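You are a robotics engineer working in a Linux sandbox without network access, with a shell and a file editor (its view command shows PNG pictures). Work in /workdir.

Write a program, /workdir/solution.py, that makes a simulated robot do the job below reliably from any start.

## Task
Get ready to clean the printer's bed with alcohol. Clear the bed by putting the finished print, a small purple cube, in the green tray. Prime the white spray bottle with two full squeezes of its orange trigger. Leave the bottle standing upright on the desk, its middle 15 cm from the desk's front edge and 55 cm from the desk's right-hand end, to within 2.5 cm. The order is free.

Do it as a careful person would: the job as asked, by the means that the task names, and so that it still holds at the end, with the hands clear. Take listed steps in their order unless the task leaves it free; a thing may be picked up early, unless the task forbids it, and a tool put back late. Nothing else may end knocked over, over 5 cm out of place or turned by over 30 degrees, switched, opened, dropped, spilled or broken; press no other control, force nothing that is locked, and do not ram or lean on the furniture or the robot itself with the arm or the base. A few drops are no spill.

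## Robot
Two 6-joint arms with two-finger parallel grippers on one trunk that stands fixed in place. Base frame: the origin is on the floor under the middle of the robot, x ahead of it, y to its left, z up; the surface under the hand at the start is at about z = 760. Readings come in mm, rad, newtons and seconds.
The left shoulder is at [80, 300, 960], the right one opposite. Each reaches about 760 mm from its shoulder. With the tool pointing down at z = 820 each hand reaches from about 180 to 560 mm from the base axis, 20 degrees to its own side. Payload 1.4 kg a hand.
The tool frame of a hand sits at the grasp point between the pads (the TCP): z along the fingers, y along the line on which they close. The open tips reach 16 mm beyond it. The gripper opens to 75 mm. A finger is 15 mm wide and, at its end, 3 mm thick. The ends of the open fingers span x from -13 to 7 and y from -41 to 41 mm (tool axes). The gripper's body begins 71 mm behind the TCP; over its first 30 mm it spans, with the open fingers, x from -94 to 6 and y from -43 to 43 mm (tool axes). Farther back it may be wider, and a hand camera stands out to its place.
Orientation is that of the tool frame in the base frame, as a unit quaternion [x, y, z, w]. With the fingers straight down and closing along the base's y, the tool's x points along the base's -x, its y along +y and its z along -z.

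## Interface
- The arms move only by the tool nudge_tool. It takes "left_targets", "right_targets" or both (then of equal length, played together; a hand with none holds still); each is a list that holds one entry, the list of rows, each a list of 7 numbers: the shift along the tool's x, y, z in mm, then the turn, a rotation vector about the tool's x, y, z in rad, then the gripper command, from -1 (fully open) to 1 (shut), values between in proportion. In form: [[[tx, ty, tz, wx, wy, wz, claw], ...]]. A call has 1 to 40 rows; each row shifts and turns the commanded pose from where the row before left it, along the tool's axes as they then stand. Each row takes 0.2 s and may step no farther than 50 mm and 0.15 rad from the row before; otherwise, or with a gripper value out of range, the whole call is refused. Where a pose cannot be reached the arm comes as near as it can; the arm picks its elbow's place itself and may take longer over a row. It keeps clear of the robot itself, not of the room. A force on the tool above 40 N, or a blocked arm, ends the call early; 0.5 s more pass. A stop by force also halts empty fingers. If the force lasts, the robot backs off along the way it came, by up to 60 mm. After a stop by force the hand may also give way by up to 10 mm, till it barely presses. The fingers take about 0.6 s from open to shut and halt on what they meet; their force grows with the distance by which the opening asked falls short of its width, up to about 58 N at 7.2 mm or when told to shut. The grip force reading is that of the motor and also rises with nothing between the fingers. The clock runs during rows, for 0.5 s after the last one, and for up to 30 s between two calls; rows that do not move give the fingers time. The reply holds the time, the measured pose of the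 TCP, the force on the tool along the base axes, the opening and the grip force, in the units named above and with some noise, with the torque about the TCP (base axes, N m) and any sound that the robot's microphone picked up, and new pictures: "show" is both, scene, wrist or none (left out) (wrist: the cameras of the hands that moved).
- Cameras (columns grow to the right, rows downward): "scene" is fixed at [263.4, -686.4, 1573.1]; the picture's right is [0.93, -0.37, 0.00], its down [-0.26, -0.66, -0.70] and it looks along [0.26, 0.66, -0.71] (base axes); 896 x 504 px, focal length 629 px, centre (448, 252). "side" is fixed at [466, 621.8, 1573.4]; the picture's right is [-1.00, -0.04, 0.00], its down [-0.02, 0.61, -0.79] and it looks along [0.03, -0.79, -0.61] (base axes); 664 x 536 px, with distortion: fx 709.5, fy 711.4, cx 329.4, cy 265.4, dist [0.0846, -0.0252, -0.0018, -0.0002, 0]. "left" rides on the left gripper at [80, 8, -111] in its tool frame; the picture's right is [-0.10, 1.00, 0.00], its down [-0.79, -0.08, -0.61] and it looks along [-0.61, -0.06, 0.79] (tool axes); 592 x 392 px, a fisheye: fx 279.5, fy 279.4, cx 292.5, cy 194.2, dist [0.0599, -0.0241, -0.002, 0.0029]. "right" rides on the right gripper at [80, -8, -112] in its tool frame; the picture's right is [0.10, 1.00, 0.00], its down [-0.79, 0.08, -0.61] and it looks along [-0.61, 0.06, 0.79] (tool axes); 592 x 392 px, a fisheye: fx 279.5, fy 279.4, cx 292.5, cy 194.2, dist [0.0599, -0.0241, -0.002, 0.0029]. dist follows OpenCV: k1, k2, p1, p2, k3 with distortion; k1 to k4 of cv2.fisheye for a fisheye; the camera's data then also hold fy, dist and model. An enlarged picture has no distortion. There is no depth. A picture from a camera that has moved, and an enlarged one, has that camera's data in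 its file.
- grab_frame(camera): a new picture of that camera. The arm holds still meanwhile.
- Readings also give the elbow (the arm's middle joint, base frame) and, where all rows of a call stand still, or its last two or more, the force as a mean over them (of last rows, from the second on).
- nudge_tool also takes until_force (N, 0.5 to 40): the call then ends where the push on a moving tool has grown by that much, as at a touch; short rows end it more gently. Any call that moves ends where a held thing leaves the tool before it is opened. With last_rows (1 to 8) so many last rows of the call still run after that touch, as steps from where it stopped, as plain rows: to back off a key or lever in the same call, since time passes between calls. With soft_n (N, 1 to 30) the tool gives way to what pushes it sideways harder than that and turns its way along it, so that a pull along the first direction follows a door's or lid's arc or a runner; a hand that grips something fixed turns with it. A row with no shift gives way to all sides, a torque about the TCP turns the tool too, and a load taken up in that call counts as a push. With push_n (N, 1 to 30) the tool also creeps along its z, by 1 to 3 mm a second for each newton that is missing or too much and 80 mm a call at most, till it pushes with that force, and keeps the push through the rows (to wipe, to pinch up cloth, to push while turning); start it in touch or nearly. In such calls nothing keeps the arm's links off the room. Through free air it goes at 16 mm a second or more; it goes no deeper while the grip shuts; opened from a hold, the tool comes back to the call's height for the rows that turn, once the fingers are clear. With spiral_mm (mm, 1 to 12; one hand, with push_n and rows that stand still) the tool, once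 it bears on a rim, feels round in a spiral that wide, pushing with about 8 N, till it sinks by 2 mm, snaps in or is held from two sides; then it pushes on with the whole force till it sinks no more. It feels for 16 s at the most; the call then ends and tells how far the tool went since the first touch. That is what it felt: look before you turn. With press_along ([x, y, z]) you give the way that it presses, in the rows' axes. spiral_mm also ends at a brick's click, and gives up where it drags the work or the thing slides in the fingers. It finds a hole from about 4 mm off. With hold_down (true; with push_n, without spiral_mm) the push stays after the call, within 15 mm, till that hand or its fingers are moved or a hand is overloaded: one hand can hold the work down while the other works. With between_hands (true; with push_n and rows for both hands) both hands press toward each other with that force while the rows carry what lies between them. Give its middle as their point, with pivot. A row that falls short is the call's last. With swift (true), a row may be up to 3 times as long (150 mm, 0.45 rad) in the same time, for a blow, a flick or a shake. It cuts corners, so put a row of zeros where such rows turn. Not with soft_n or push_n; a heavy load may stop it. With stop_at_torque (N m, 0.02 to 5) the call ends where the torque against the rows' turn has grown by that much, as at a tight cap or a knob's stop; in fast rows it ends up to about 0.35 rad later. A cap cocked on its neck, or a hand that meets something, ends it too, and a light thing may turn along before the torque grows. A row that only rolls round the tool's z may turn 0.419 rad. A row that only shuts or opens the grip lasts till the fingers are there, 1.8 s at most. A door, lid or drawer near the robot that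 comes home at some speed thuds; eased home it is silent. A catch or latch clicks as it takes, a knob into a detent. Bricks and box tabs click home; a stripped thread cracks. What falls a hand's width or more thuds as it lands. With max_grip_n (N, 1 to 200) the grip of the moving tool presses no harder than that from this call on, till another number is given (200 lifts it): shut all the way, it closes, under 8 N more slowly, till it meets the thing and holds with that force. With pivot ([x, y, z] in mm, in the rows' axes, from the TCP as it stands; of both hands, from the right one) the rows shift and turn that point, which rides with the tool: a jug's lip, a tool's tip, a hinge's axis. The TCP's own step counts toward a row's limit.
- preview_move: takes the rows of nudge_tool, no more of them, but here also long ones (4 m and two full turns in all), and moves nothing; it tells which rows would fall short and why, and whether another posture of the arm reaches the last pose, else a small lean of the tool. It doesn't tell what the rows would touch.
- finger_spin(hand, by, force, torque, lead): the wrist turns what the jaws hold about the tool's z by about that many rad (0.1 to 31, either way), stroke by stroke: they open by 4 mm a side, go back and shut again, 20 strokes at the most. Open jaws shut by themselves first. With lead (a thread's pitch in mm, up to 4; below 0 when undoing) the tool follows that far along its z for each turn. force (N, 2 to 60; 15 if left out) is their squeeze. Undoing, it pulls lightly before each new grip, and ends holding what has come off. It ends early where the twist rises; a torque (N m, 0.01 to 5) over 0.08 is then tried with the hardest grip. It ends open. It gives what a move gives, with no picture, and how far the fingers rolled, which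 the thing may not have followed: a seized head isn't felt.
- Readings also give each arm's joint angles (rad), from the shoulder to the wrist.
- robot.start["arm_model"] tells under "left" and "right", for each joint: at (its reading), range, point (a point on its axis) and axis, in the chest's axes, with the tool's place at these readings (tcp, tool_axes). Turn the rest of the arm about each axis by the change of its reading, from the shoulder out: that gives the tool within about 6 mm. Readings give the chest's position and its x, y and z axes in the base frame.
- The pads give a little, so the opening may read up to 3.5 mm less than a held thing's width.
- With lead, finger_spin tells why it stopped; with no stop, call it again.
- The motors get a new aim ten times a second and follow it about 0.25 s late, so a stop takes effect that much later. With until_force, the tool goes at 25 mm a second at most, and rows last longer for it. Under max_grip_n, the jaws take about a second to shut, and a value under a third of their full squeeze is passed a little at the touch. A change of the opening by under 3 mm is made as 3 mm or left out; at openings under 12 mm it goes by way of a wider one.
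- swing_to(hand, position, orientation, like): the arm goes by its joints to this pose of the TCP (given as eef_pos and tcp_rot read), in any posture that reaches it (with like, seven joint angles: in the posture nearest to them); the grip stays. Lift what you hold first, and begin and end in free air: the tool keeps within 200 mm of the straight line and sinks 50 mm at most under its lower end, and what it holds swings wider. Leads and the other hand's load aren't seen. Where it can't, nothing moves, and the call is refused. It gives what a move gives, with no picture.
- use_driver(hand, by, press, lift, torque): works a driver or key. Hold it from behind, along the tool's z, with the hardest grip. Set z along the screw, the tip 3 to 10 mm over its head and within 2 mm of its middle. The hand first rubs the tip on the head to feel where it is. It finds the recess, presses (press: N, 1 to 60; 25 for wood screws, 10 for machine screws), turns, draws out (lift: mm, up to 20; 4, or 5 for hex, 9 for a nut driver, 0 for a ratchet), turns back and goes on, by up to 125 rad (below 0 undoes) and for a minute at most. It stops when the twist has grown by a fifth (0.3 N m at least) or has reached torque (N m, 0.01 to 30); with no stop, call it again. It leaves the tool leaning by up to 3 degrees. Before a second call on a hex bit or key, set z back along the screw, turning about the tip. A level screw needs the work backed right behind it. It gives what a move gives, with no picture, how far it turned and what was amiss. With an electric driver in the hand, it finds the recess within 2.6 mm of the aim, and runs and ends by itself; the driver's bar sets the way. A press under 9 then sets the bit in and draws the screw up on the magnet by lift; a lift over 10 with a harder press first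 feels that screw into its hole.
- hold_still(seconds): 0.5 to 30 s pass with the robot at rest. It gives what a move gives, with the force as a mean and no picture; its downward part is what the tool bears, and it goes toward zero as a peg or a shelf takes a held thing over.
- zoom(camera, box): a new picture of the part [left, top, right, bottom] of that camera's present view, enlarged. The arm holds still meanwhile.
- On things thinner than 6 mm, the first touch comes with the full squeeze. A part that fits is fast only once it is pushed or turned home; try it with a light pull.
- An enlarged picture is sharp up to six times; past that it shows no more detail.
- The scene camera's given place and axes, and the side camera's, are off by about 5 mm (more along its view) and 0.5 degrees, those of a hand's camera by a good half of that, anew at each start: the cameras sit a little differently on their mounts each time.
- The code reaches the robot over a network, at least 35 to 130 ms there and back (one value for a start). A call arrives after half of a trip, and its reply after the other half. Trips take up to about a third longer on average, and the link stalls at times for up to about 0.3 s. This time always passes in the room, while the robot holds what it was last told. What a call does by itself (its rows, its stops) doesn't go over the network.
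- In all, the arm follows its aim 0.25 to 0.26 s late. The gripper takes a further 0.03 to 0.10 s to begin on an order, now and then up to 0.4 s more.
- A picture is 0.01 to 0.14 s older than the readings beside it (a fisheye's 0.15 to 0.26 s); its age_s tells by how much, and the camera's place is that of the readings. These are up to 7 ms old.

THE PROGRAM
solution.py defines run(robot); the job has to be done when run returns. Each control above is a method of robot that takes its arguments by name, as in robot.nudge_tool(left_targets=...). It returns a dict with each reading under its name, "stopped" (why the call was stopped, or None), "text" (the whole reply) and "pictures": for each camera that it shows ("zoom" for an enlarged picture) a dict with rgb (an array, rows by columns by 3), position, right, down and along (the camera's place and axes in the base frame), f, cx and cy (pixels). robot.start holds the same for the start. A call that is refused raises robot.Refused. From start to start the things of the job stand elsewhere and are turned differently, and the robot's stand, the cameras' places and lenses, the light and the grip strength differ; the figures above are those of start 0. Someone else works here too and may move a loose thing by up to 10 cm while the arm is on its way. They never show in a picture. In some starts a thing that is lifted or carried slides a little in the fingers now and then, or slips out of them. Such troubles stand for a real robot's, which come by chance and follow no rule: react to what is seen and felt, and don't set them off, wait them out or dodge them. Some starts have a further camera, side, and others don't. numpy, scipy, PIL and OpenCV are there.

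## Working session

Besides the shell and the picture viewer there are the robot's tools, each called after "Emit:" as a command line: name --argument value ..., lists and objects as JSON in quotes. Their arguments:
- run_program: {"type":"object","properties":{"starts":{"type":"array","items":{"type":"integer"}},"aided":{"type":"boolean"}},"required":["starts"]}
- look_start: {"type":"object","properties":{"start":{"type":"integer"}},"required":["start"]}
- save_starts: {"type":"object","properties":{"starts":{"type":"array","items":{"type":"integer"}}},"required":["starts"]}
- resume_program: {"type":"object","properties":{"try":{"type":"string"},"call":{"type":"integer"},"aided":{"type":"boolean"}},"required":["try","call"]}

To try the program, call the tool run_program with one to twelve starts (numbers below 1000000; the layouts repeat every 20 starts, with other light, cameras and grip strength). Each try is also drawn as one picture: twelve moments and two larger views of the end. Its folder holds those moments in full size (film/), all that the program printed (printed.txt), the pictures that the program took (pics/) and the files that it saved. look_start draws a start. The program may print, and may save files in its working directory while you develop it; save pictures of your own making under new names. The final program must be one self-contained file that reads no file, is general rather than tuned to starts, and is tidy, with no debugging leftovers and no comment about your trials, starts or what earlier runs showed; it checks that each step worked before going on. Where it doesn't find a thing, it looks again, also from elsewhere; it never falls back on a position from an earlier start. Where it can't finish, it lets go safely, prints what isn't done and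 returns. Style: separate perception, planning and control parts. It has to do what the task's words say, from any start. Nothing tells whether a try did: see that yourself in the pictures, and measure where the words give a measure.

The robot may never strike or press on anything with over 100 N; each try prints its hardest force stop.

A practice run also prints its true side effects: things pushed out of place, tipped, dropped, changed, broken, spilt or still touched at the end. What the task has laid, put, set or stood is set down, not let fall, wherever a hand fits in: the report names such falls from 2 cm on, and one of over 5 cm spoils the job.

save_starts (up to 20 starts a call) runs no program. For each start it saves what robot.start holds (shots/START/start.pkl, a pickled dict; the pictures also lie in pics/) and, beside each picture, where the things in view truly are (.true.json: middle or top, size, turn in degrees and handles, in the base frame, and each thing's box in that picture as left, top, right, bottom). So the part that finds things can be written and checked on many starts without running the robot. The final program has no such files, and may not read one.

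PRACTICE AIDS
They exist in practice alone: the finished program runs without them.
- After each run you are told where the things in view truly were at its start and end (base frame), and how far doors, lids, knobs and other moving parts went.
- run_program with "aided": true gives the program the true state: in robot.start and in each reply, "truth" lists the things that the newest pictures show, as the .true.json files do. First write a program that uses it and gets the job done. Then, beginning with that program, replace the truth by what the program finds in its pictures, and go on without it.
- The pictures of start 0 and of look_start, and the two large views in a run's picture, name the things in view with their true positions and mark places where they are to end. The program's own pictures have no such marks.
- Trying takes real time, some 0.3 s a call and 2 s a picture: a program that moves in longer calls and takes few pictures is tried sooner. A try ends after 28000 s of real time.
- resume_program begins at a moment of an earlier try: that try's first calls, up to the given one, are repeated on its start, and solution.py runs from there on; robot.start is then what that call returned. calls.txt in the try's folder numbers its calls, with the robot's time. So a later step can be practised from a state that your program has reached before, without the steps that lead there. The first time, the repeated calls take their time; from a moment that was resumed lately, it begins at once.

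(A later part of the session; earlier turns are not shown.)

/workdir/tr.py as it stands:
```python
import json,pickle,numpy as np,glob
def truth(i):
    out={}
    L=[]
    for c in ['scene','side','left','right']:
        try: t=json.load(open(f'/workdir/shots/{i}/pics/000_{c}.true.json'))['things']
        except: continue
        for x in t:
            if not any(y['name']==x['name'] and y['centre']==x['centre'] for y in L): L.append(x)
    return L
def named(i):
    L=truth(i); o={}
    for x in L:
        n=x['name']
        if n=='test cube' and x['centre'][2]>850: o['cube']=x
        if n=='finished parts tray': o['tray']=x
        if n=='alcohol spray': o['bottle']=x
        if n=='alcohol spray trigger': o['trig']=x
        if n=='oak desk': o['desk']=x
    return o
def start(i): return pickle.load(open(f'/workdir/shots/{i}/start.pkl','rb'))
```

View /workdir/pics/m_scene_1.png

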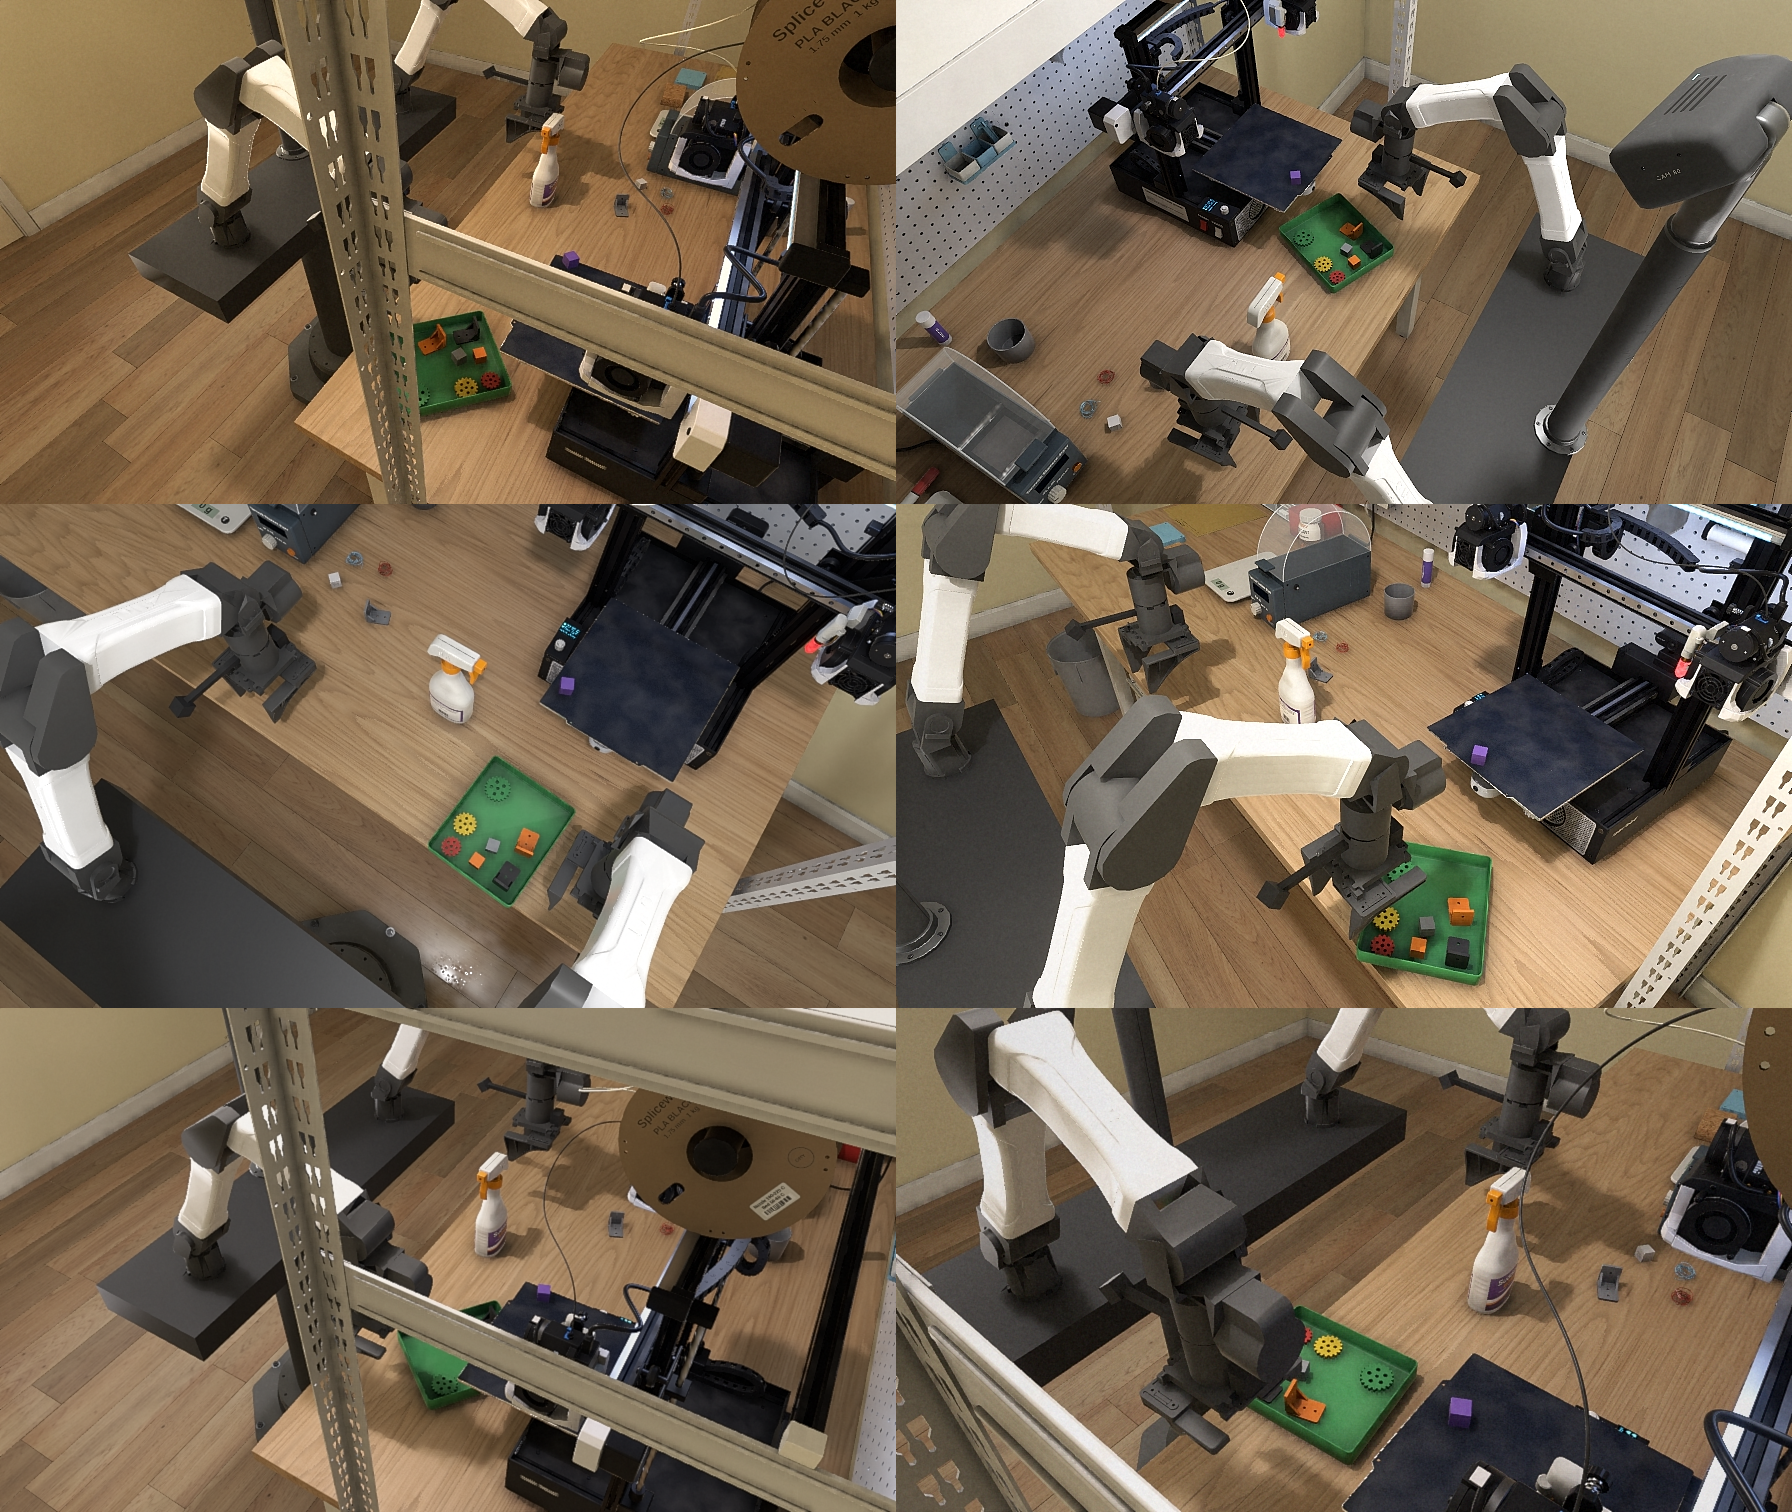

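View /workdir/pics/m_scene_2.png

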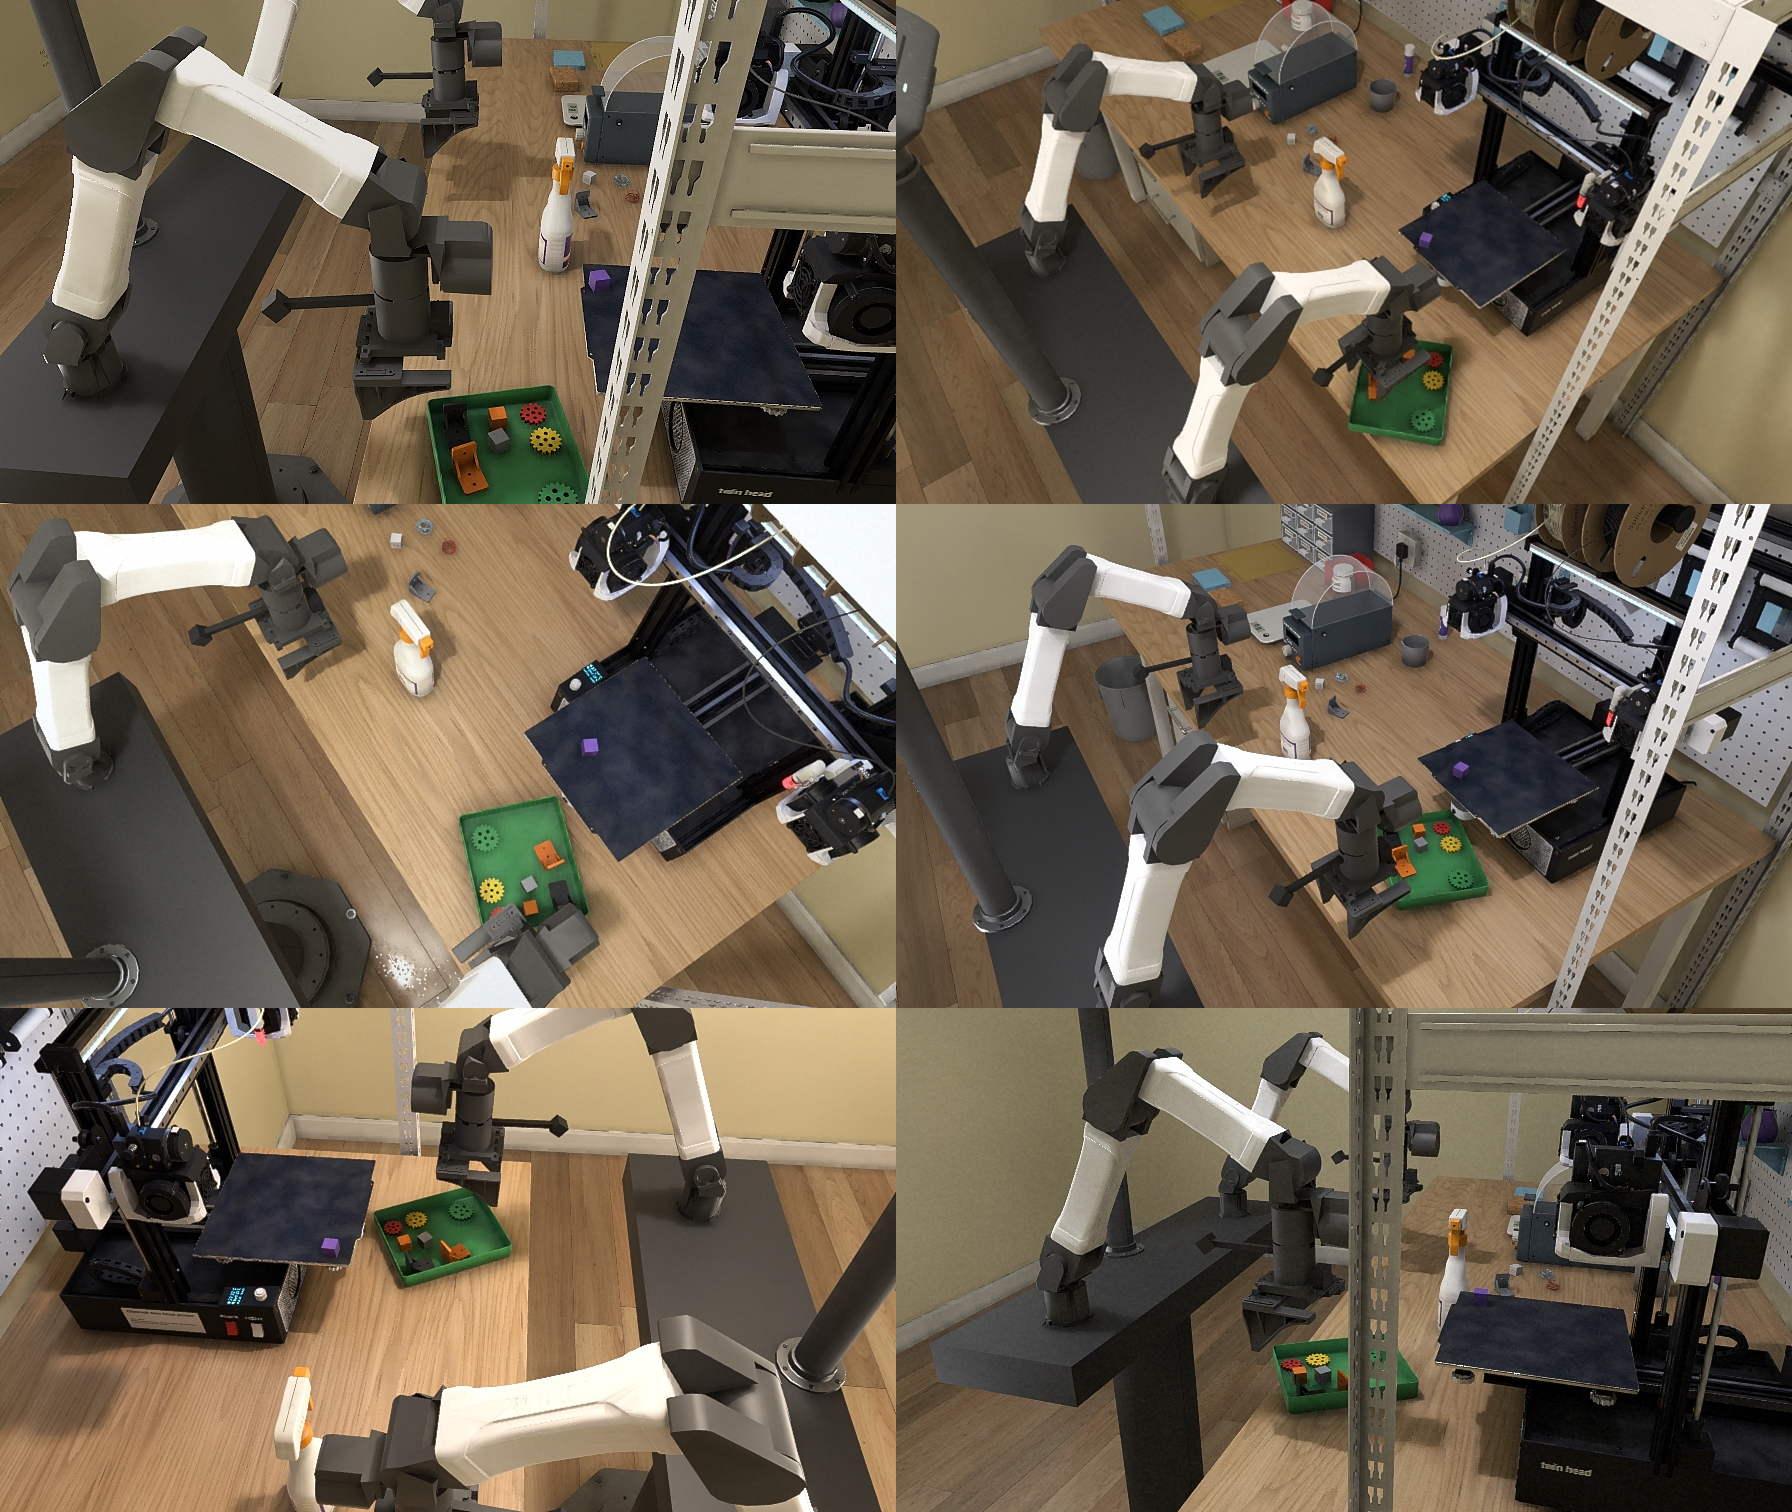

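```bash
cd /workdir; python3 -c "
from tr import *
for i in range(20):
    for x in truth(i):
        if x['name'] in('build sheet','print bed','dryer start key'): print(i,{k:v for k,v in x.items() if k!='box'})
for i in range(20):
    s=start(i); p=s['pictures']['side']; print(i,p['position'],p['along'],p['f'],p['rgb'].shape, s['pictures']['scene'].get('dist'), s['right_eef_pos'])
"
```

```text
3 {'name': 'build sheet', 'centre': [761.0, -149.0, 907.0], 'size': [235.0, 241.0, 1.0], 'yaw': -90.0, 'tilt': 0, 'foot_top_z': [907.0, 908.0]}
3 {'name': 'print bed', 'centre': [765.0, -149.0, 896.0], 'handles': [[647.0, -58.0, 905.0]], 'moves': 'slides', 'axis': [-1.0, 0.0, 0.0], 'now': 110.0, 'shut_open': [-50.0, 110.0]}
9 {'name': 'dryer start key', 'centre': [752.0, 457.0, 793.0], 'handles': [[749.0, 457.0, 793.0]], 'moves': 'slides', 'axis': [1.0, 0.0, 0.0], 'now': -0.0, 'shut_open': [0.0, 2.0]}
10 {'name': 'build sheet', 'centre': [711.0, -199.0, 907.0], 'size': [235.0, 241.0, 1.0], 'yaw': -90.0, 'tilt': 0, 'foot_top_z': [907.0, 908.0]}
0 [ 466.   621.8 1573.4] [ 0.0286 -0.7917 -0.6102] 709.5 (536, 664, 3) None [397.8, -302.7, 884.2]
1 [ 234.9  408.8 1730.2] [ 0.3503 -0.5771 -0.7377] 709.5 (536, 664, 3) None [398.6, -299.8, 884.3]
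2 [ 899.4  693.3 1253.1] [-0.4597 -0.8217 -0.3368] 652.9 (536, 664, 3) None [397.6, -301.5, 884.4]
3 [ 1050.  -1065.9  1269.1] [-0.4922  0.8235 -0.2822] 709.5 (536, 664, 3) None [398.1, -302.4, 884.4]
4 [ 518.9 -788.4 1417.3] [-0.0114  0.8088 -0.588 ] 579.4 (536, 664, 3) None [397.7, -302.6, 884.4]
5 [  89.9 -735.2 1417.9] [ 0.4251  0.74   -0.5212] 654.2 (536, 664, 3) None [396.7, -299.8, 884.3]
6 [  138.1 -1034.7  1729.5] [ 0.2791  0.7376 -0.6148] 709.5 (536, 664, 3) None [397.9, -300.0, 884.4]
7 [ 824.  -585.1 1533.7] [-0.4754  0.576  -0.665 ] 709.5 (536, 664, 3) None [396.5, -300.3, 884.3]
8 [ 369.8  540.2 1555.2] [ 0.1116 -0.7626 -0.6371] 709.5 (536, 664, 3) None [398.5, -300.6, 887.0]
9 [ 345.9  597.  1584.4] [ 0.1773 -0.7663 -0.6175] 709.5 (536, 664, 3) None [397.8, -301.4, 884.2]
10 [ 787.9  736.8 1327.9] [-0.3186 -0.882  -0.3473] 709.5 (536, 664, 3) None [397.3, -302.8, 884.5]
11 [ 143.2  381.  1658.5] [ 0.3243 -0.564  -0.7594] 627.6 (536, 664, 3) None [396.5, -301.6, 884.4]
12 [ 235.4  420.3 1725.9] [ 0.2918 -0.5605 -0.775 ] 709.5 (536, 664, 3) None [396.4, -302.7, 884.3]
13 [ 980.5 -774.4 1178.1] [-0.5676  0.7677 -0.2974] 533.8 (536, 664, 3) None [396.0, -300.1, 884.2]
14 [ 829.2 -793.4 1846.9] [-0.1964  0.5696 -0.7981] 709.5 (536, 664, 3) None [395.4, -297.5, 884.3]
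15 [ 974.8 -562.2 1534.4] [-0.5151  0.5754 -0.6353] 709.5 (536, 664, 3) None [395.5, -300.1, 885.8]
16 [  34.1 -514.5 1650.6] [ 0.4794  0.4646 -0.7446] 643.0 (536, 664, 3) None [396.1, -301.2, 883.9]
17 [ 866.1  700.3 1222.4] [-0.4257 -0.8729 -0.2385] 709.5 (536, 664, 3) None [397.0, -299.9, 884.4]
18 [ 835.9  614.1 1393.8] [-0.3819 -0.8087 -0.4474] 709.5 (536, 664, 3) None [397.3, -299.4, 884.3]
19 [  51.6  444.3 1620.4] [ 0.4557 -0.5294 -0.7156] 575.9 (536, 664, 3) None [393.9, -302.6, 884.6]
```

```bash
cd /workdir; cat > lib.py <<'E'
import numpy as np, cv2, json, pickle
from scipy.spatial.transform import Rotation as Rot
from scipy.optimize import least_squares
class Cam:
    def __init__(s,p):
        s.p=np.array(p['position'],float); R=np.array([p['right'],p['down'],p['along']],float).T
        u,_,v=np.linalg.svd(R); s.R=u@v
        s.f=np.array([p['f'],p.get('fy',p['f'])]); s.c=np.array([p['cx'],p['cy']]); s.model=p.get('model'); s.d=np.array(p.get('dist',[0]*5),float); s.rgb=p.get('rgb')
    def proj(s,P,R=None,p=None):
        R=s.R if R is None else R; p=s.p if p is None else p
        X=(np.asarray(P,float)-p)@R
        if s.model=='fisheye':
            r=np.hypot(X[...,0],X[...,1])+1e-9; t=np.arctan2(r,X[...,2]); k=s.d
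            td=t*(1+k[0]*t**2+k[1]*t**4+k[2]*t**6+k[3]*t**8)
            return X[...,:2]*(td/r)[...,None]*s.f+s.c
        x=X[...,0]/X[...,2]; y=X[...,1]/X[...,2]; r2=x*x+y*y; k=s.d
        g=1+k[0]*r2+k[1]*r2**2+k[4]*r2**3
        return np.stack([x*g+2*k[2]*x*y+k[3]*(r2+2*x*x),y*g+k[2]*(r2+2*y*y)+2*k[3]*x*y],-1)*s.f+s.c
    def ray(s,uv):
        m=(np.asarray(uv,float)-s.c)/s.f
        if s.model=='fisheye':
            td=np.hypot(m[...,0],m[...,1])+1e-9; t=td.copy(); k=s.d
            for _ in range(12): t=td/(1+k[0]*t**2+k[1]*t**4+k[2]*t**6+k[3]*t**8)
            v=np.concatenate([m*(np.sin(t)/td)[...,None],np.cos(t)[...,None]],-1)
        else:
            x,y=m[...,0].copy(),m[...,1].copy(); k=s.d
            for _ in range(8):
                r2=x*x+y*y; g=1+k[0]*r2+k[1]*r2**2+k[4]*r2**3
                x,y=(m[...,0]-2*k[2]*x*y-k[3]*(r2+2*x*x))/g,(m[...,1]-k[2]*(r2+2*y*y)-2*k[3]*x*y)/g
            v=np.stack([x,y,np.ones_like(x)],-1); v/=np.linalg.norm(v,axis=-1,keepdims=True)
        return v@s.R.T
    def onz(s,uv,z):
        d=s.ray(uv); return s.p+d*((z-s.p[2])/d[...,2])[...,None]
def corners(t):
    c=np.array(t['centre']); h=np.array(t['size'])/2; R=Rot.from_euler('z',t['yaw'],degrees=True).as_matrix()
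    return c+(np.array([[a,b,d] for a in(-1,1) for b in(-1,1) for d in(-1,1)])*h)@R.T
E=[(0,1),(2,3),(4,5),(6,7),(0,2),(1,3),(4,6),(5,7),(0,4),(1,5),(2,6),(3,7)]
def drawbox(im,cam,t,col,sc=1):
    C=corners(t)
    for a,b in E:
        P=C[a]+np.linspace(0,1,60)[:,None]*(C[b]-C[a]); ok=((P-cam.p)@cam.R)[:,2]>20
        if ok.sum()>1: cv2.polylines(im,[np.round(cam.proj(P[ok])*sc).astype(np.int32)],False,col,1)
class Kin:
    def __init__(s,m,chest=(0,0,960)):
        s.at=np.array(m['at']); s.rng=np.array(m['range']); s.pt=np.array(m['point'])+chest; s.ax=np.array(m['axis']); s.tcp=np.array(m['tcp'])+chest; s.R=np.array(m['tool_axes']).T
        s.J=[0,1,3,4,5,6]
    def fk(s,q,pts=False):
        R=np.eye(3); t=np.zeros(3); P=[];A=[]
        for j in s.J:
            P.append(R@s.pt[j]+t); a=s.ax[j]/np.linalg.norm(s.ax[j]); A.append(R@a)
            Rj=Rot.from_rotvec(a*(q[j]-s.at[j])).as_matrix()
            t=t+R@(s.pt[j]-Rj@s.pt[j]); R=R@Rj
        if pts: return R@s.tcp+t,R@s.R,np.array(P),np.array(A)
        return R@s.tcp+t,R@s.R
    def ik(s,p,R,q0=None):
        q=np.array(s.at if q0 is None else q0,float)
        for _ in range(100):
            pp,RR,P,A=s.fk(q,True)
            e=np.r_[p-pp,200*Rot.from_matrix(R@RR.T).as_rotvec()]
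            if np.linalg.norm(e)<.05: break
            J=np.vstack([np.cross(A,pp-P).T,200*A.T])
            dq=np.linalg.solve(J.T@J+100*np.eye(6),J.T@e); dq*=min(1,.3/np.abs(dq).max())
            q[s.J]+=dq; q=np.clip(q,s.rng[:,0],s.rng[:,1])
        return q,np.linalg.norm(e)
def toolR(yaw,pitch,roll=0):
    "yaw of approach, pitch below horizontal (90 = down), degrees"
    D=np.diag([-1.,1,-1])
    return Rot.from_euler('z',yaw,degrees=True).as_matrix()@Rot.from_euler('y',pitch-90,degrees=True).as_matrix()@D@Rot.from_euler('z',roll,degrees=True).as_matrix()
E
cat > t1.py <<'E'
from lib import *; from tr import *
ims=[]
for i in [0,3,7]:
    s=start(i); row=[]
    for c in ['left','right']:
        cam=Cam(s['pictures'][c]); im=cam.rgb[...,::-1].copy()
        for t in truth(i):
            if 'size' in t: drawbox(im,cam,t,(0,255,255))
        row.append(im)
    ims.append(np.hstack(row))
cv2.imwrite('pics/a.png',np.vstack(ims))
s=start(0); K=Kin(s['arm_model']['right'])
for i in range(20):
    c=np.array(named(i)['cube']['centre']); az=np.degrees(np.arctan2(c[1]+300,c[0]-60))
    out=[]
    for dy in [-40,-20,0,20,40]:
        best=None
        for pitch in range(70,-5,-5):
            q,e=K.ik(c,toolR(az+dy,pitch),[0,1.2,0,1,0,1.57,0])
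            if e<1: best=pitch;break
        out.append(best)
    print(i,c,round(az),out)
E
python3 t1.py
```

```text
0 [ 661. -180.  918.] 11 [45, 50, 50, 50, 45]
1 [ 691. -209.  918.] 8 [35, 45, 45, 45, 35]
2 [ 665. -107.  918.] 18 [35, 45, 45, 45, 35]
3 [702. -68. 918.] 20 [20, 30, 35, 30, 20]
4 [ 725. -143.  918.] 13 [20, 30, 35, 30, 20]
5 [ 693. -172.  918.] 11 [35, 40, 45, 40, 35]
6 [677. -93. 918.] 19 [30, 40, 45, 40, 30]
7 [ 621. -213.  918.] 9 [55, 60, 60, 60, 55]
8 [ 690. -104.  918.] 17 [30, 40, 40, 40, 30]
9 [ 711. -234.  918.] 6 [30, 40, 40, 40, 30]
10 [ 638. -101.  918.] 19 [45, 50, 50, 50, 45]
11 [ 630. -169.  918.] 13 [50, 55, 55, 55, 50]
12 [ 664. -132.  918.] 16 [40, 45, 50, 45, 40]
13 [ 667. -142.  918.] 15 [40, 45, 50, 45, 40]
14 [ 713. -107.  918.] 16 [25, 35, 35, 35, 25]
15 [ 738. -161.  918.] 12 [20, 30, 35, 30, 20]
16 [ 628. -103.  918.] 19 [45, 50, 55, 50, 45]
17 [ 681. -171.  918.] 12 [35, 45, 45, 45, 35]
18 [ 735. -140.  918.] 13 [20, 30, 30, 30, 20]
19 [ 620. -144.  918.] 16 [50, 55, 60, 55, 50]
```

View /workdir/pics/a.png

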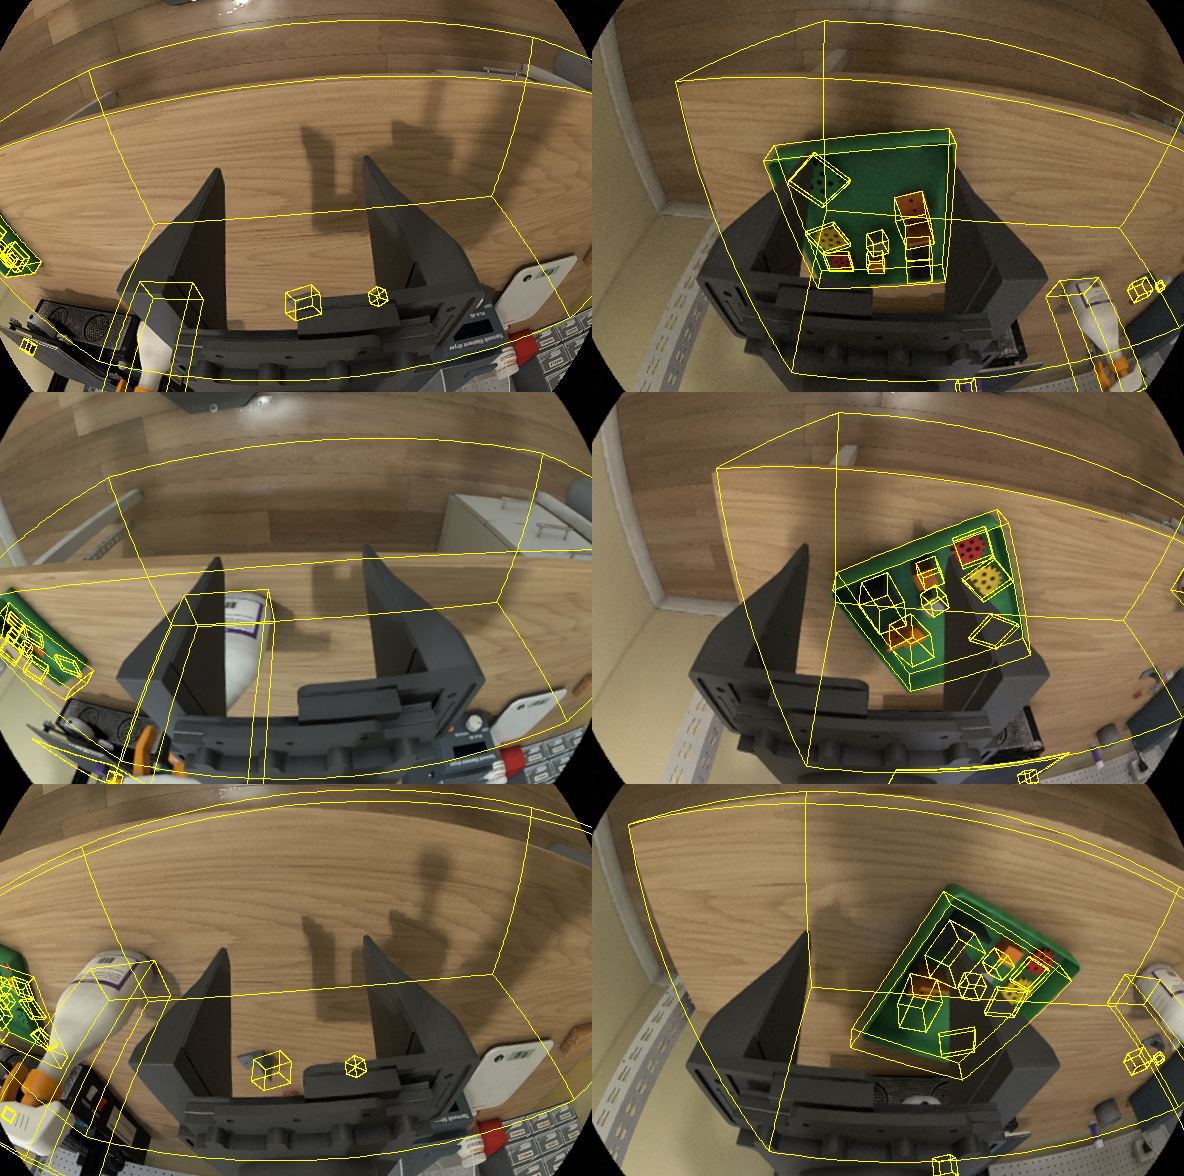

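```bash
cd /workdir; cat > solution.py <<'E'
import sys,os; sys.path.insert(0,'/workdir')
print(os.getcwd())
from lib import *
import pickle
LOG=[]
def pose(r,h): return np.array(r[h+'_eef_pos']),Rot.from_quat(r[h+'_tcp_rot']).as_matrix()
def rows(p0,R0,p1,R1,g,step=25,ang=.1):
    w=Rot.from_matrix(R0.T@R1).as_rotvec(); n=max(1,int(np.ceil(max(np.linalg.norm(p1-p0)/step,np.linalg.norm(w)/ang))))
    out=[];R=R0
    for i in range(n):
        out.append([*map(float,R.T@(p1-p0)/n),*map(float,w/n),g]); R=R@Rot.from_rotvec(w/n).as_matrix()
    return out
def run(robot):
    r=robot.start; LOG.append(r)
    T={t['name']:t for t in r['truth']} if isinstance(r['truth'],list) else print(r['truth'])
    b=np.array(T['alcohol spray']['centre'])
    for c in ['scene','side']:
        cam=Cam(r['pictures'][c])
        for z,h in[(872,150),(945,65)]:
            u=cam.proj([b[0],b[1],z]); k=h*cam.f[0]/np.linalg.norm(cam.p-b)
            LOG.append(robot.zoom(camera=c,box=[int(u[0]-k),int(u[1]-k),int(u[0]+k),int(u[1]+k)]))
            print(LOG[-1]['text'], {a:(v if a!='rgb' else v.shape) for a,v in LOG[-1]['pictures']['zoom'].items()})
    cmd=pose(r,'left')
    def go(p,R,show='wrist'):
        nonlocal cmd
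        p=np.array(p,float)
        r=robot.nudge_tool(left_targets=[rows(*cmd,p,R,-1)],show=show); cmd=(p,R); LOG.append(r)
        pp,RR=pose(r,'left'); print(r['t'],p,np.round(pp-p,1),np.round(np.degrees(Rot.from_matrix(RR@R.T).as_rotvec()),1),r['left_wrist_force'],r['left_joint angles'],r['stopped']); return r
    go([400,300,980],toolR(0,90))
    for k in range(3): r=go([400,300,980],toolR(0,90),'none')
    print(r['text'])
    go([440,b[1],1000],toolR(0,45))
    go([b[0]-130,b[1],960],toolR(0,10))
    for k in range(2): go([b[0]-130,b[1],960],toolR(0,10),'none')
    go([b[0]-90,b[1],935],toolR(0,10))
    LOG.append(robot.zoom(camera='left',box=[200,0,400,200]))
    print(LOG[-1]['text'], {a:(v if a!='rgb' else v.shape) for a,v in LOG[-1]['pictures']['zoom'].items()})
    go([b[0]-90,b[1],935],toolR(0,35))
    pickle.dump(LOG,open('log.pkl','wb'))
E
```

```text
(no output)
```

Emit:
run_program --starts '[12]' --aided true

```text
start 12: the program ran to its end; ended at 12 s after 15 calls; force stops 0; side effects: none; picture: runs/002_start12/film.png
truly, at the start (base frame, mm): test cube middle [664.0, -132.0, 918.0], turned -163.0 degrees; finished parts tray middle [557.0, -312.0, 775.0], turned -76.0 degrees; alcohol spray trigger middle [628.0, 90.0, 940.0], turned to -0.0 degrees (shut 0.0, open 20.0); alcohol spray middle [628.0, 121.0, 872.0], turned 90.0 degrees; oak desk middle [796.0, 395.0, 380.0], turned -90.0 degrees; printed bracket middle [493.0, -268.0, 782.0], turned -76.0 degrees; printed bracket middle [513.0, -331.0, 782.0], turned -64.0 degrees; test cube middle [545.0, -282.0, 774.0], turned -59.0 degrees; test cube middle [543.0, -245.0, 774.0], turned -76.0 degrees; printed gear middle [589.0, -228.0, 767.0], turned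 -76.0 degrees; printed gear middle [604.0, -271.0, 767.0], turned -56.0 degrees; printed gear middle [617.0, -356.0, 767.0], turned -36.0 degrees; front right levelling wheel middle [680.0, -285.0, 875.0], turned to -0.0 degrees (shut -1080.0, open 1080.0); printed bracket middle [695.0, 290.0, 778.0], turned -66.0 degrees; front left levelling wheel middle [680.0, -113.0, 875.0], turned to -0.0 degrees (shut -1080.0, open 1080.0); test cube middle [710.0, 408.0, 770.0], turned -39.0 degrees
truly, at the end (base frame, mm): test cube middle [664.0, -132.0, 918.0], turned -163.0 degrees; finished parts tray middle [557.0, -312.0, 775.0], turned -76.0 degrees; alcohol spray trigger middle [628.0, 90.0, 940.0], turned to -0.0 degrees (shut 0.0, open 20.0); alcohol spray middle [628.0, 121.0, 872.0], turned 90.0 degrees; oak desk middle [796.0, 395.0, 380.0], turned -90.0 degrees; printed bracket middle [493.0, -268.0, 782.0], turned -76.0 degrees; printed bracket middle [513.0, -331.0, 782.0], turned -64.0 degrees; test cube middle [545.0, -282.0, 774.0], turned -59.0 degrees; test cube middle [543.0, -245.0, 774.0], turned -76.0 degrees; printed gear middle [589.0, -228.0, 767.0], turned -76.0 degrees; printed gear middle [604.0, -271.0, 767.0], turned -56.0 degrees; printed gear middle [617.0, -356.0, 767.0], turned -36.0 degrees; front right levelling wheel middle [680.0, -285.0, 875.0], turned to -0.0 degrees (shut -1080.0, open 1080.0); front left levelling wheel middle [680.0, -113.0, 875.0], turned to -0.0 degrees (shut -1080.0, open 1080.0); printed bracket middle [695.0, 290.0, 778.0], turned -66.0 degrees; printer start button middle [779.0, -50.0, 869.0], slid to -0.0 (shut 0.0, open 2.0)
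truly, parts that move: alcohol spray trigger turns from 0 (shut) to 20 (open) degrees: -0 at the start, -0 to -0 on the way, -0 at the end; front right levelling wheel turns from -1080 (shut) to 1080 (open) degrees: -0 at the start, -0 to -0 on the way, -0 at the end; front left levelling wheel turns from -1080 (shut) to 1080 (open) degrees: -0 at the start, -0 to -0 on the way, -0 at the end; print bed slides from -50 (shut) to 110 (open) mm: 110 at the start, 110 to 110 on the way, 110 at the end; left hot end fan turns from 0 (shut) to 360 (open) degrees: 0 at the start, 0 to 0 on the way, 0 at the end; printer start button slides from 0 (shut) to 2 (open) mm: -0 at the start, -0 to -0 on the way, -0 at the end
 ]), 'f': 4121.7, 'cx': 1308.7, 'cy': -412.5, 'age_s': 0.076, 'rgb': (536, 664, 3)}
1.6 [400. 300. 980.] [-1.6  0.6 -3.7] [-0.3  1.1 -0.1] [-1.3, -0.5, -3.3] [-0.003, 0.454, 0.0, 1.286, 1.422, 1.566, -0.005] None
2.4 [400. 300. 980.] [-1.2  0.8 -3.6] [-0.3  1.1 -0.1] [-1.2, 0.1, -2.0] [-0.003, 0.454, 0.0, 1.285, 1.422, 1.566, -0.005] None
3.1 [400. 300. 980.] [-1.1  0.8 -3.5] [-0.3  1.  -0.1] [-1.8, 0.2, -2.0] [-0.003, 0.454, 0.0, 1.285, 1.422, 1.566, -0.005] None
3.9 [400. 300. 980.] [-1.1  0.8 -3.5] [-0.3  1.  -0.1] [-1.6, 0.3, -1.5] [-0.003, 0.454, 0.0, 1.283, 1.422, 1.566, -0.005] None
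t: 3.9
left_eef_pos: [398.9, 300.8, 976.5]
left_tcp_rot: [0.001, 1.0, -0.003, -0.009]
left_wrist_force: [-1.6, 0.3, -1.5]
left_mean force: [-1.16, 0.31, -1.9]
left_torque: [-0.02, -0.01, 0.0]
left_gripper_width: 75.1
left_gripper_force: 0.0
left_joint angles: [-0.003, 0.454, 0.0, 1.283, 1.422, 1.566, -0.005]
left_elbow: [196.1, 300.8, 1197.1]
right_eef_pos: [396.4, -302.9, 884.3]
right_tcp_rot: [0.0, 1.0, -0.004, -0.002]
right_wrist_force: [-0.3, 0.7, 0.7]
right_mean force: [-0.33, -0.04, -0.11]
right_torque: [0.01, 0.0, 0.01]
right_gripper_width: 75.1
right_gripper_force: 0.1
right_joint angles: [-0.003, 0.468, 0.0, 1.628, 1.047, 1.58, -0.003]
right_elbow: [198.9, -301.0, 1196.1]
left joints allow a turn about the tool's z of: [2.094, -2.094]
chest position: [-0.0, -0.0, 960.0]
chest axes: [[1.0, 0.0, 0.0], [0.0, 1.0, 0.0], [0.0, 0.0, 1.0]]
6.0 [ 440.  121. 1000.] [-1.3  1.7 -1. ] [ 0.   0.7 -0.1] [1.9, -0.1, 0.7] [0.543, 0.093, 0.0, 1.787, 0.565, 1.939, 0.405] None
8.0 [498. 121. 960.] [ 1.1 -1.   4.8] [-0.5 -0.2 -0.3] [0.1, -0.7, 3.0] [0.564, 0.202, 0.0, 2.334, -0.764, 2.119, 0.113] None
8.7 [498. 121. 960.] [ 1.  -1.   4.8] [-0.5 -0.2 -0.3] [0.1, 0.9, 2.3] [0.564, 0.202, 0.0, 2.334, -0.764, 2.119, 0.115] None
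9.5 [498. 121. 960.] [ 1.  -1.   4.7] [-0.5 -0.2 -0.3] [0.3, -1.2, 1.6] [0.564, 0.202, 0.0, 2.334, -0.764, 2.119, 0.115] None
10.4 [538. 121. 935.] [-2.2  0.7 -1.8] [0.  0.6 0. ] [-3.7, 2.4, 0.2] [0.51, 0.387, 0.0, 2.231, -0.84, 2.072, 0.101] None
2.42 times; it has an f, cx and cy of its own {'position': array([410.9, 129.4, 874.4]), 'right': array([0.0159, 0.9953, 0.0952]), 'down': array([-0.4589, -0.0773,  0.8851]), 'along': array([ 0.8884, -0.0577,  0.4555]), 'f': 676.1, 'cx': 271.5, 'cy': 577.3, 'age_s': 0.212, 'rgb': (592, 592, 3)}
12.0 [538. 121. 935.] [-0.8  0.   4.6] [ 0.1 -1.1 -0.4] [0.2, 0.9, -0.1] [0.456, 0.356, 0.0, 1.836, 0.021, 1.941, 0.264] None
```

```bash
cd /workdir; ls runs/002_start12 runs/002_start12/pics; head -c 1500 runs/002_start12/printed.txt; cat runs/002_start12/calls.txt | cut -c1-150; python3 -c "
import pickle,cv2,numpy as np
L=pickle.load(open('runs/002_start12/log.pkl','rb'))
ims=[cv2.resize(L[i]['pictures']['zoom']['rgb'][...,::-1],(500,500)) for i in (1,2,3,4)]
print([L[i]['pictures']['zoom']['rgb'].shape for i in (1,2,3,4)])
h=[r['pictures']['left']['rgb'][::-1,::-1,::-1] for r in L[5:] if 'left' in r['pictures']]
z=L[-2]['pictures']['zoom']['rgb'][::-1,::-1,::-1]
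cv2.imwrite('pics/a.png',np.hstack(ims))
cv2.imwrite('pics/b.png',np.vstack([np.hstack(h[:3]),np.hstack(h[3:5]+[cv2.resize(z,(592,392))])]))
print(L[-1]['truth'])
"
```

```text
runs/002_start12:
calls.txt
film
film.png
log.pkl
pics
printed.txt
solution.py

runs/002_start12/pics:
000_left.json
000_left.png
000_right.json
000_right.png
000_scene.json
000_scene.png
000_side.json
000_side.png
001_zoom.json
001_zoom.png
002_zoom.json
002_zoom.png
003_zoom.json
003_zoom.png
004_zoom.json
004_zoom.png
005_left.json
005_left.png
009_left.json
009_left.png
011_left.json
011_left.png
014_left.json
014_left.png
015_zoom.json
015_zoom.png
016_left.json
016_left.png
/workdir/runs/002_start12
2.77 times; it has an f, cx and cy of its own {'position': array([ 534.7, -841.6, 1463.2]), 'right': array([0.9966, 0.0819, 0.    ]), 'down': array([ 0.0474, -0.577 , -0.8154]), 'along': array([-0.0668,  0.8126, -0.5789]), 'f': 1902.9, 'cx': 157.2, 'cy': 371.1, 'age_s': 0.075, 'rgb': (504, 896, 3)}
6.38 times; it has an f, cx and cy of its own {'position': array([ 534.7, -841.6, 1463.2]), 'right': array([0.9966, 0.0819, 0.    ]), 'down': array([ 0.0474, -0.577 , -0.8154]), 'along': array([-0.0668,  0.8126, -0.5789]), 'f': 4383.9, 'cx': -250.6, 'cy': 778.3, 'age_s': 0.068, 'rgb': (504, 896, 3)}
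2.52 times; it has an f, cx and cy of its own {'position': array([ 235.4,  420.3, 1725.9]), 'right': array([-0.887 , -0.4617,  0.    ]), 'down': array([-0.3578,  0.6875, -0.6319]), 'along': array([ 0.2918, -0.5605, -0.775 ]), 'f': 1790.3, 'cx': 729.7, 'cy': -96.5, 'age_s': 0.092, 'rgb': (536, 664, 3)}
5.81 times; it has an f, cx and cy of its own {'position': array([ 235.4,  420.3, 1725.9]), 'right': array([-0.887 , -0.4617,  0.    ]), 'down': array([-0.3578,  0.6875, -0.6319]), 'along': array([ 0.2918, -0.5605, -0.775 ]), 'f': 4121.7, 'cx': 1308.7, 'cy': -412.5, 'age_s': 0.076, 'rgb': (536, 664, 3)}
1.6 [400. 300. 980.] [-1.6  0.6 -3.7] [-0.3  1.1 -0.1] [-1.3, -0.5, -3.3] [-0.003, 0.454, 0.0, 1.286, 1.422, 1.566, -0.005] None
2.4 [400. 300. 980.] [-1.2  0.8 -3.6] [-0.3  1.1 -0.1] [-1.2, 0.1, -2.0] [-0.003, 0.454, 0.0, 1.285, 1.422, 1.566, -0.005] None
3.1 [4001 0.1 s zoom
2 0.1 s zoom
3 0.2 s zoom
4 0.3 s zoom
5 1.6 s nudge_tool
6 2.4 s nudge_tool
7 3.1 s nudge_tool
8 3.9 s nudge_tool
9 6.0 s nudge_tool
10 8.0 s nudge_tool
11 8.7 s nudge_tool
12 9.5 s nudge_tool
13 10.4 s nudge_tool
14 10.5 s zoom
15 12.0 s nudge_tool
[(504, 896, 3), (504, 896, 3), (536, 664, 3), (536, 664, 3)]
[{'name': 'test cube', 'centre': [664.0, -132.0, 918.0], 'size': [20.0, 20.0, 20.0], 'yaw': -163.0, 'tilt': 0, 'foot_top_z': [908.0, 928.0]}, {'name': 'finished parts tray', 'centre': [557.0, -312.0, 775.0], 'size': [200.0, 170.0, 30.0], 'yaw': -76.0, 'tilt': 0, 'foot_top_z': [760.0, 790.0]}, {'name': 'alcohol spray trigger', 'centre': [628.0, 90.0, 940.0], 'handles': [[628.0, 83.0, 935.0]], 'moves': 'turns', 'axis': [1.0, 0.0, 0.0], 'pivot': [628.0, 94.0, 963.0], 'now': -0.0, 'shut_open': [0.0, 20.0]}, {'name': 'alcohol spray', 'centre': [628.0, 121.0, 872.0], 'size': [99.0, 52.0, 225.0], 'yaw':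 90.0, 'tilt': 0, 'foot_top_z': [760.0, 985.0]}, {'name': 'oak desk', 'centre': [796.0, 395.0, 380.0], 'size': [1810.0, 832.0, 760.0], 'yaw': -90.0, 'tilt': 0, 'foot_top_z': [0.0, 760.0]}, {'name': 'printed bracket', 'centre': [493.0, -268.0, 782.0], 'size': [44.0, 30.0, 36.0], 'yaw': -76.0, 'tilt': 0, 'foot_top_z': [764.0, 800.0]}, {'name': 'printed bracket', 'centre': [513.0, -331.0, 782.0], 'size': [44.0, 30.0, 36.0], 'yaw': -64.0, 'tilt': 0, 'foot_top_z': [764.0, 800.0]}, {'name': 'test cube', 'centre': [545.0, -282.0, 774.0], 'size': [20.0, 20.0, 20.0], 'yaw': -59.0, 'tilt': 0, 'foot_top_z': [764.0, 784.0]}, {'name': 'test cube', 'centre': [543.0, -245.0, 774.0], 'size': [20.0, 20.0, 20.0], 'yaw': -76.0, 'tilt': 0, 'foot_top_z': [764.0, 784.0]}, {'name': 'printed gear', 'centre': [589.0, -228.0, 767.0], 'size': [34.0, 33.0, 6.0], 'yaw': -76.0, 'tilt': 0, 'foot_top_z': [764.0, 770.0]}, {'name': 'printed gear', 'centre': [604.0, -271.0, 767.0], 'size': [40.0, 40.0, 6.0], 'yaw': -56.0, 'tilt': 0, 'foot_top_z': [764.0, 770.0]}, {'name': 'printed gear', 'centre': [617.0, -356.0, 767.0], 'size': [46.0, 46.0, 6.0], 'yaw': -36.0, 'tilt': 0, 'foot_top_z': [764.0, 770.0]}, {'name': 'front right levelling wheel', 'centre': [680.0, -285.0, 875.0], 'handles': [[680.0, -285.0, 875.0]], 'moves': 'turns', 'axis': [0.0, 0.0, 1.0], 'pivot': [680.0, -285.0, 875.0], 'now': -0.0, 'shut_open': [-1080.0, 1080.0]}, {'name': 'front left levelling wheel', 'centre': [680.0, -113.0, 875.0], 'handles': [[680.0, -113.0, 875.0]], 'moves': 'turns', 'axis': [0.0, 0.0, 1.0], 'pivot': [680.0, -113.0, 875.0], 'now': -0.0, 'shut_open': [-1080.0, 1080.0]}, {'name': 'printed bracket', 'centre': [695.0, 290.0, 778.0], 'size': [44.0, 30.0, 36.0], 'yaw': -66.0, 'tilt': 0, 'foot_top_z': [760.0, 796.0]}, {'name':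 'printer start button', 'centre': [779.0, -50.0, 869.0], 'handles': [[779.0, -50.0, 874.0]], 'moves': 'slides', 'axis': [0.0, 0.0, -1.0], 'now': -0.0, 'shut_open': [0.0, 2.0]}]
```

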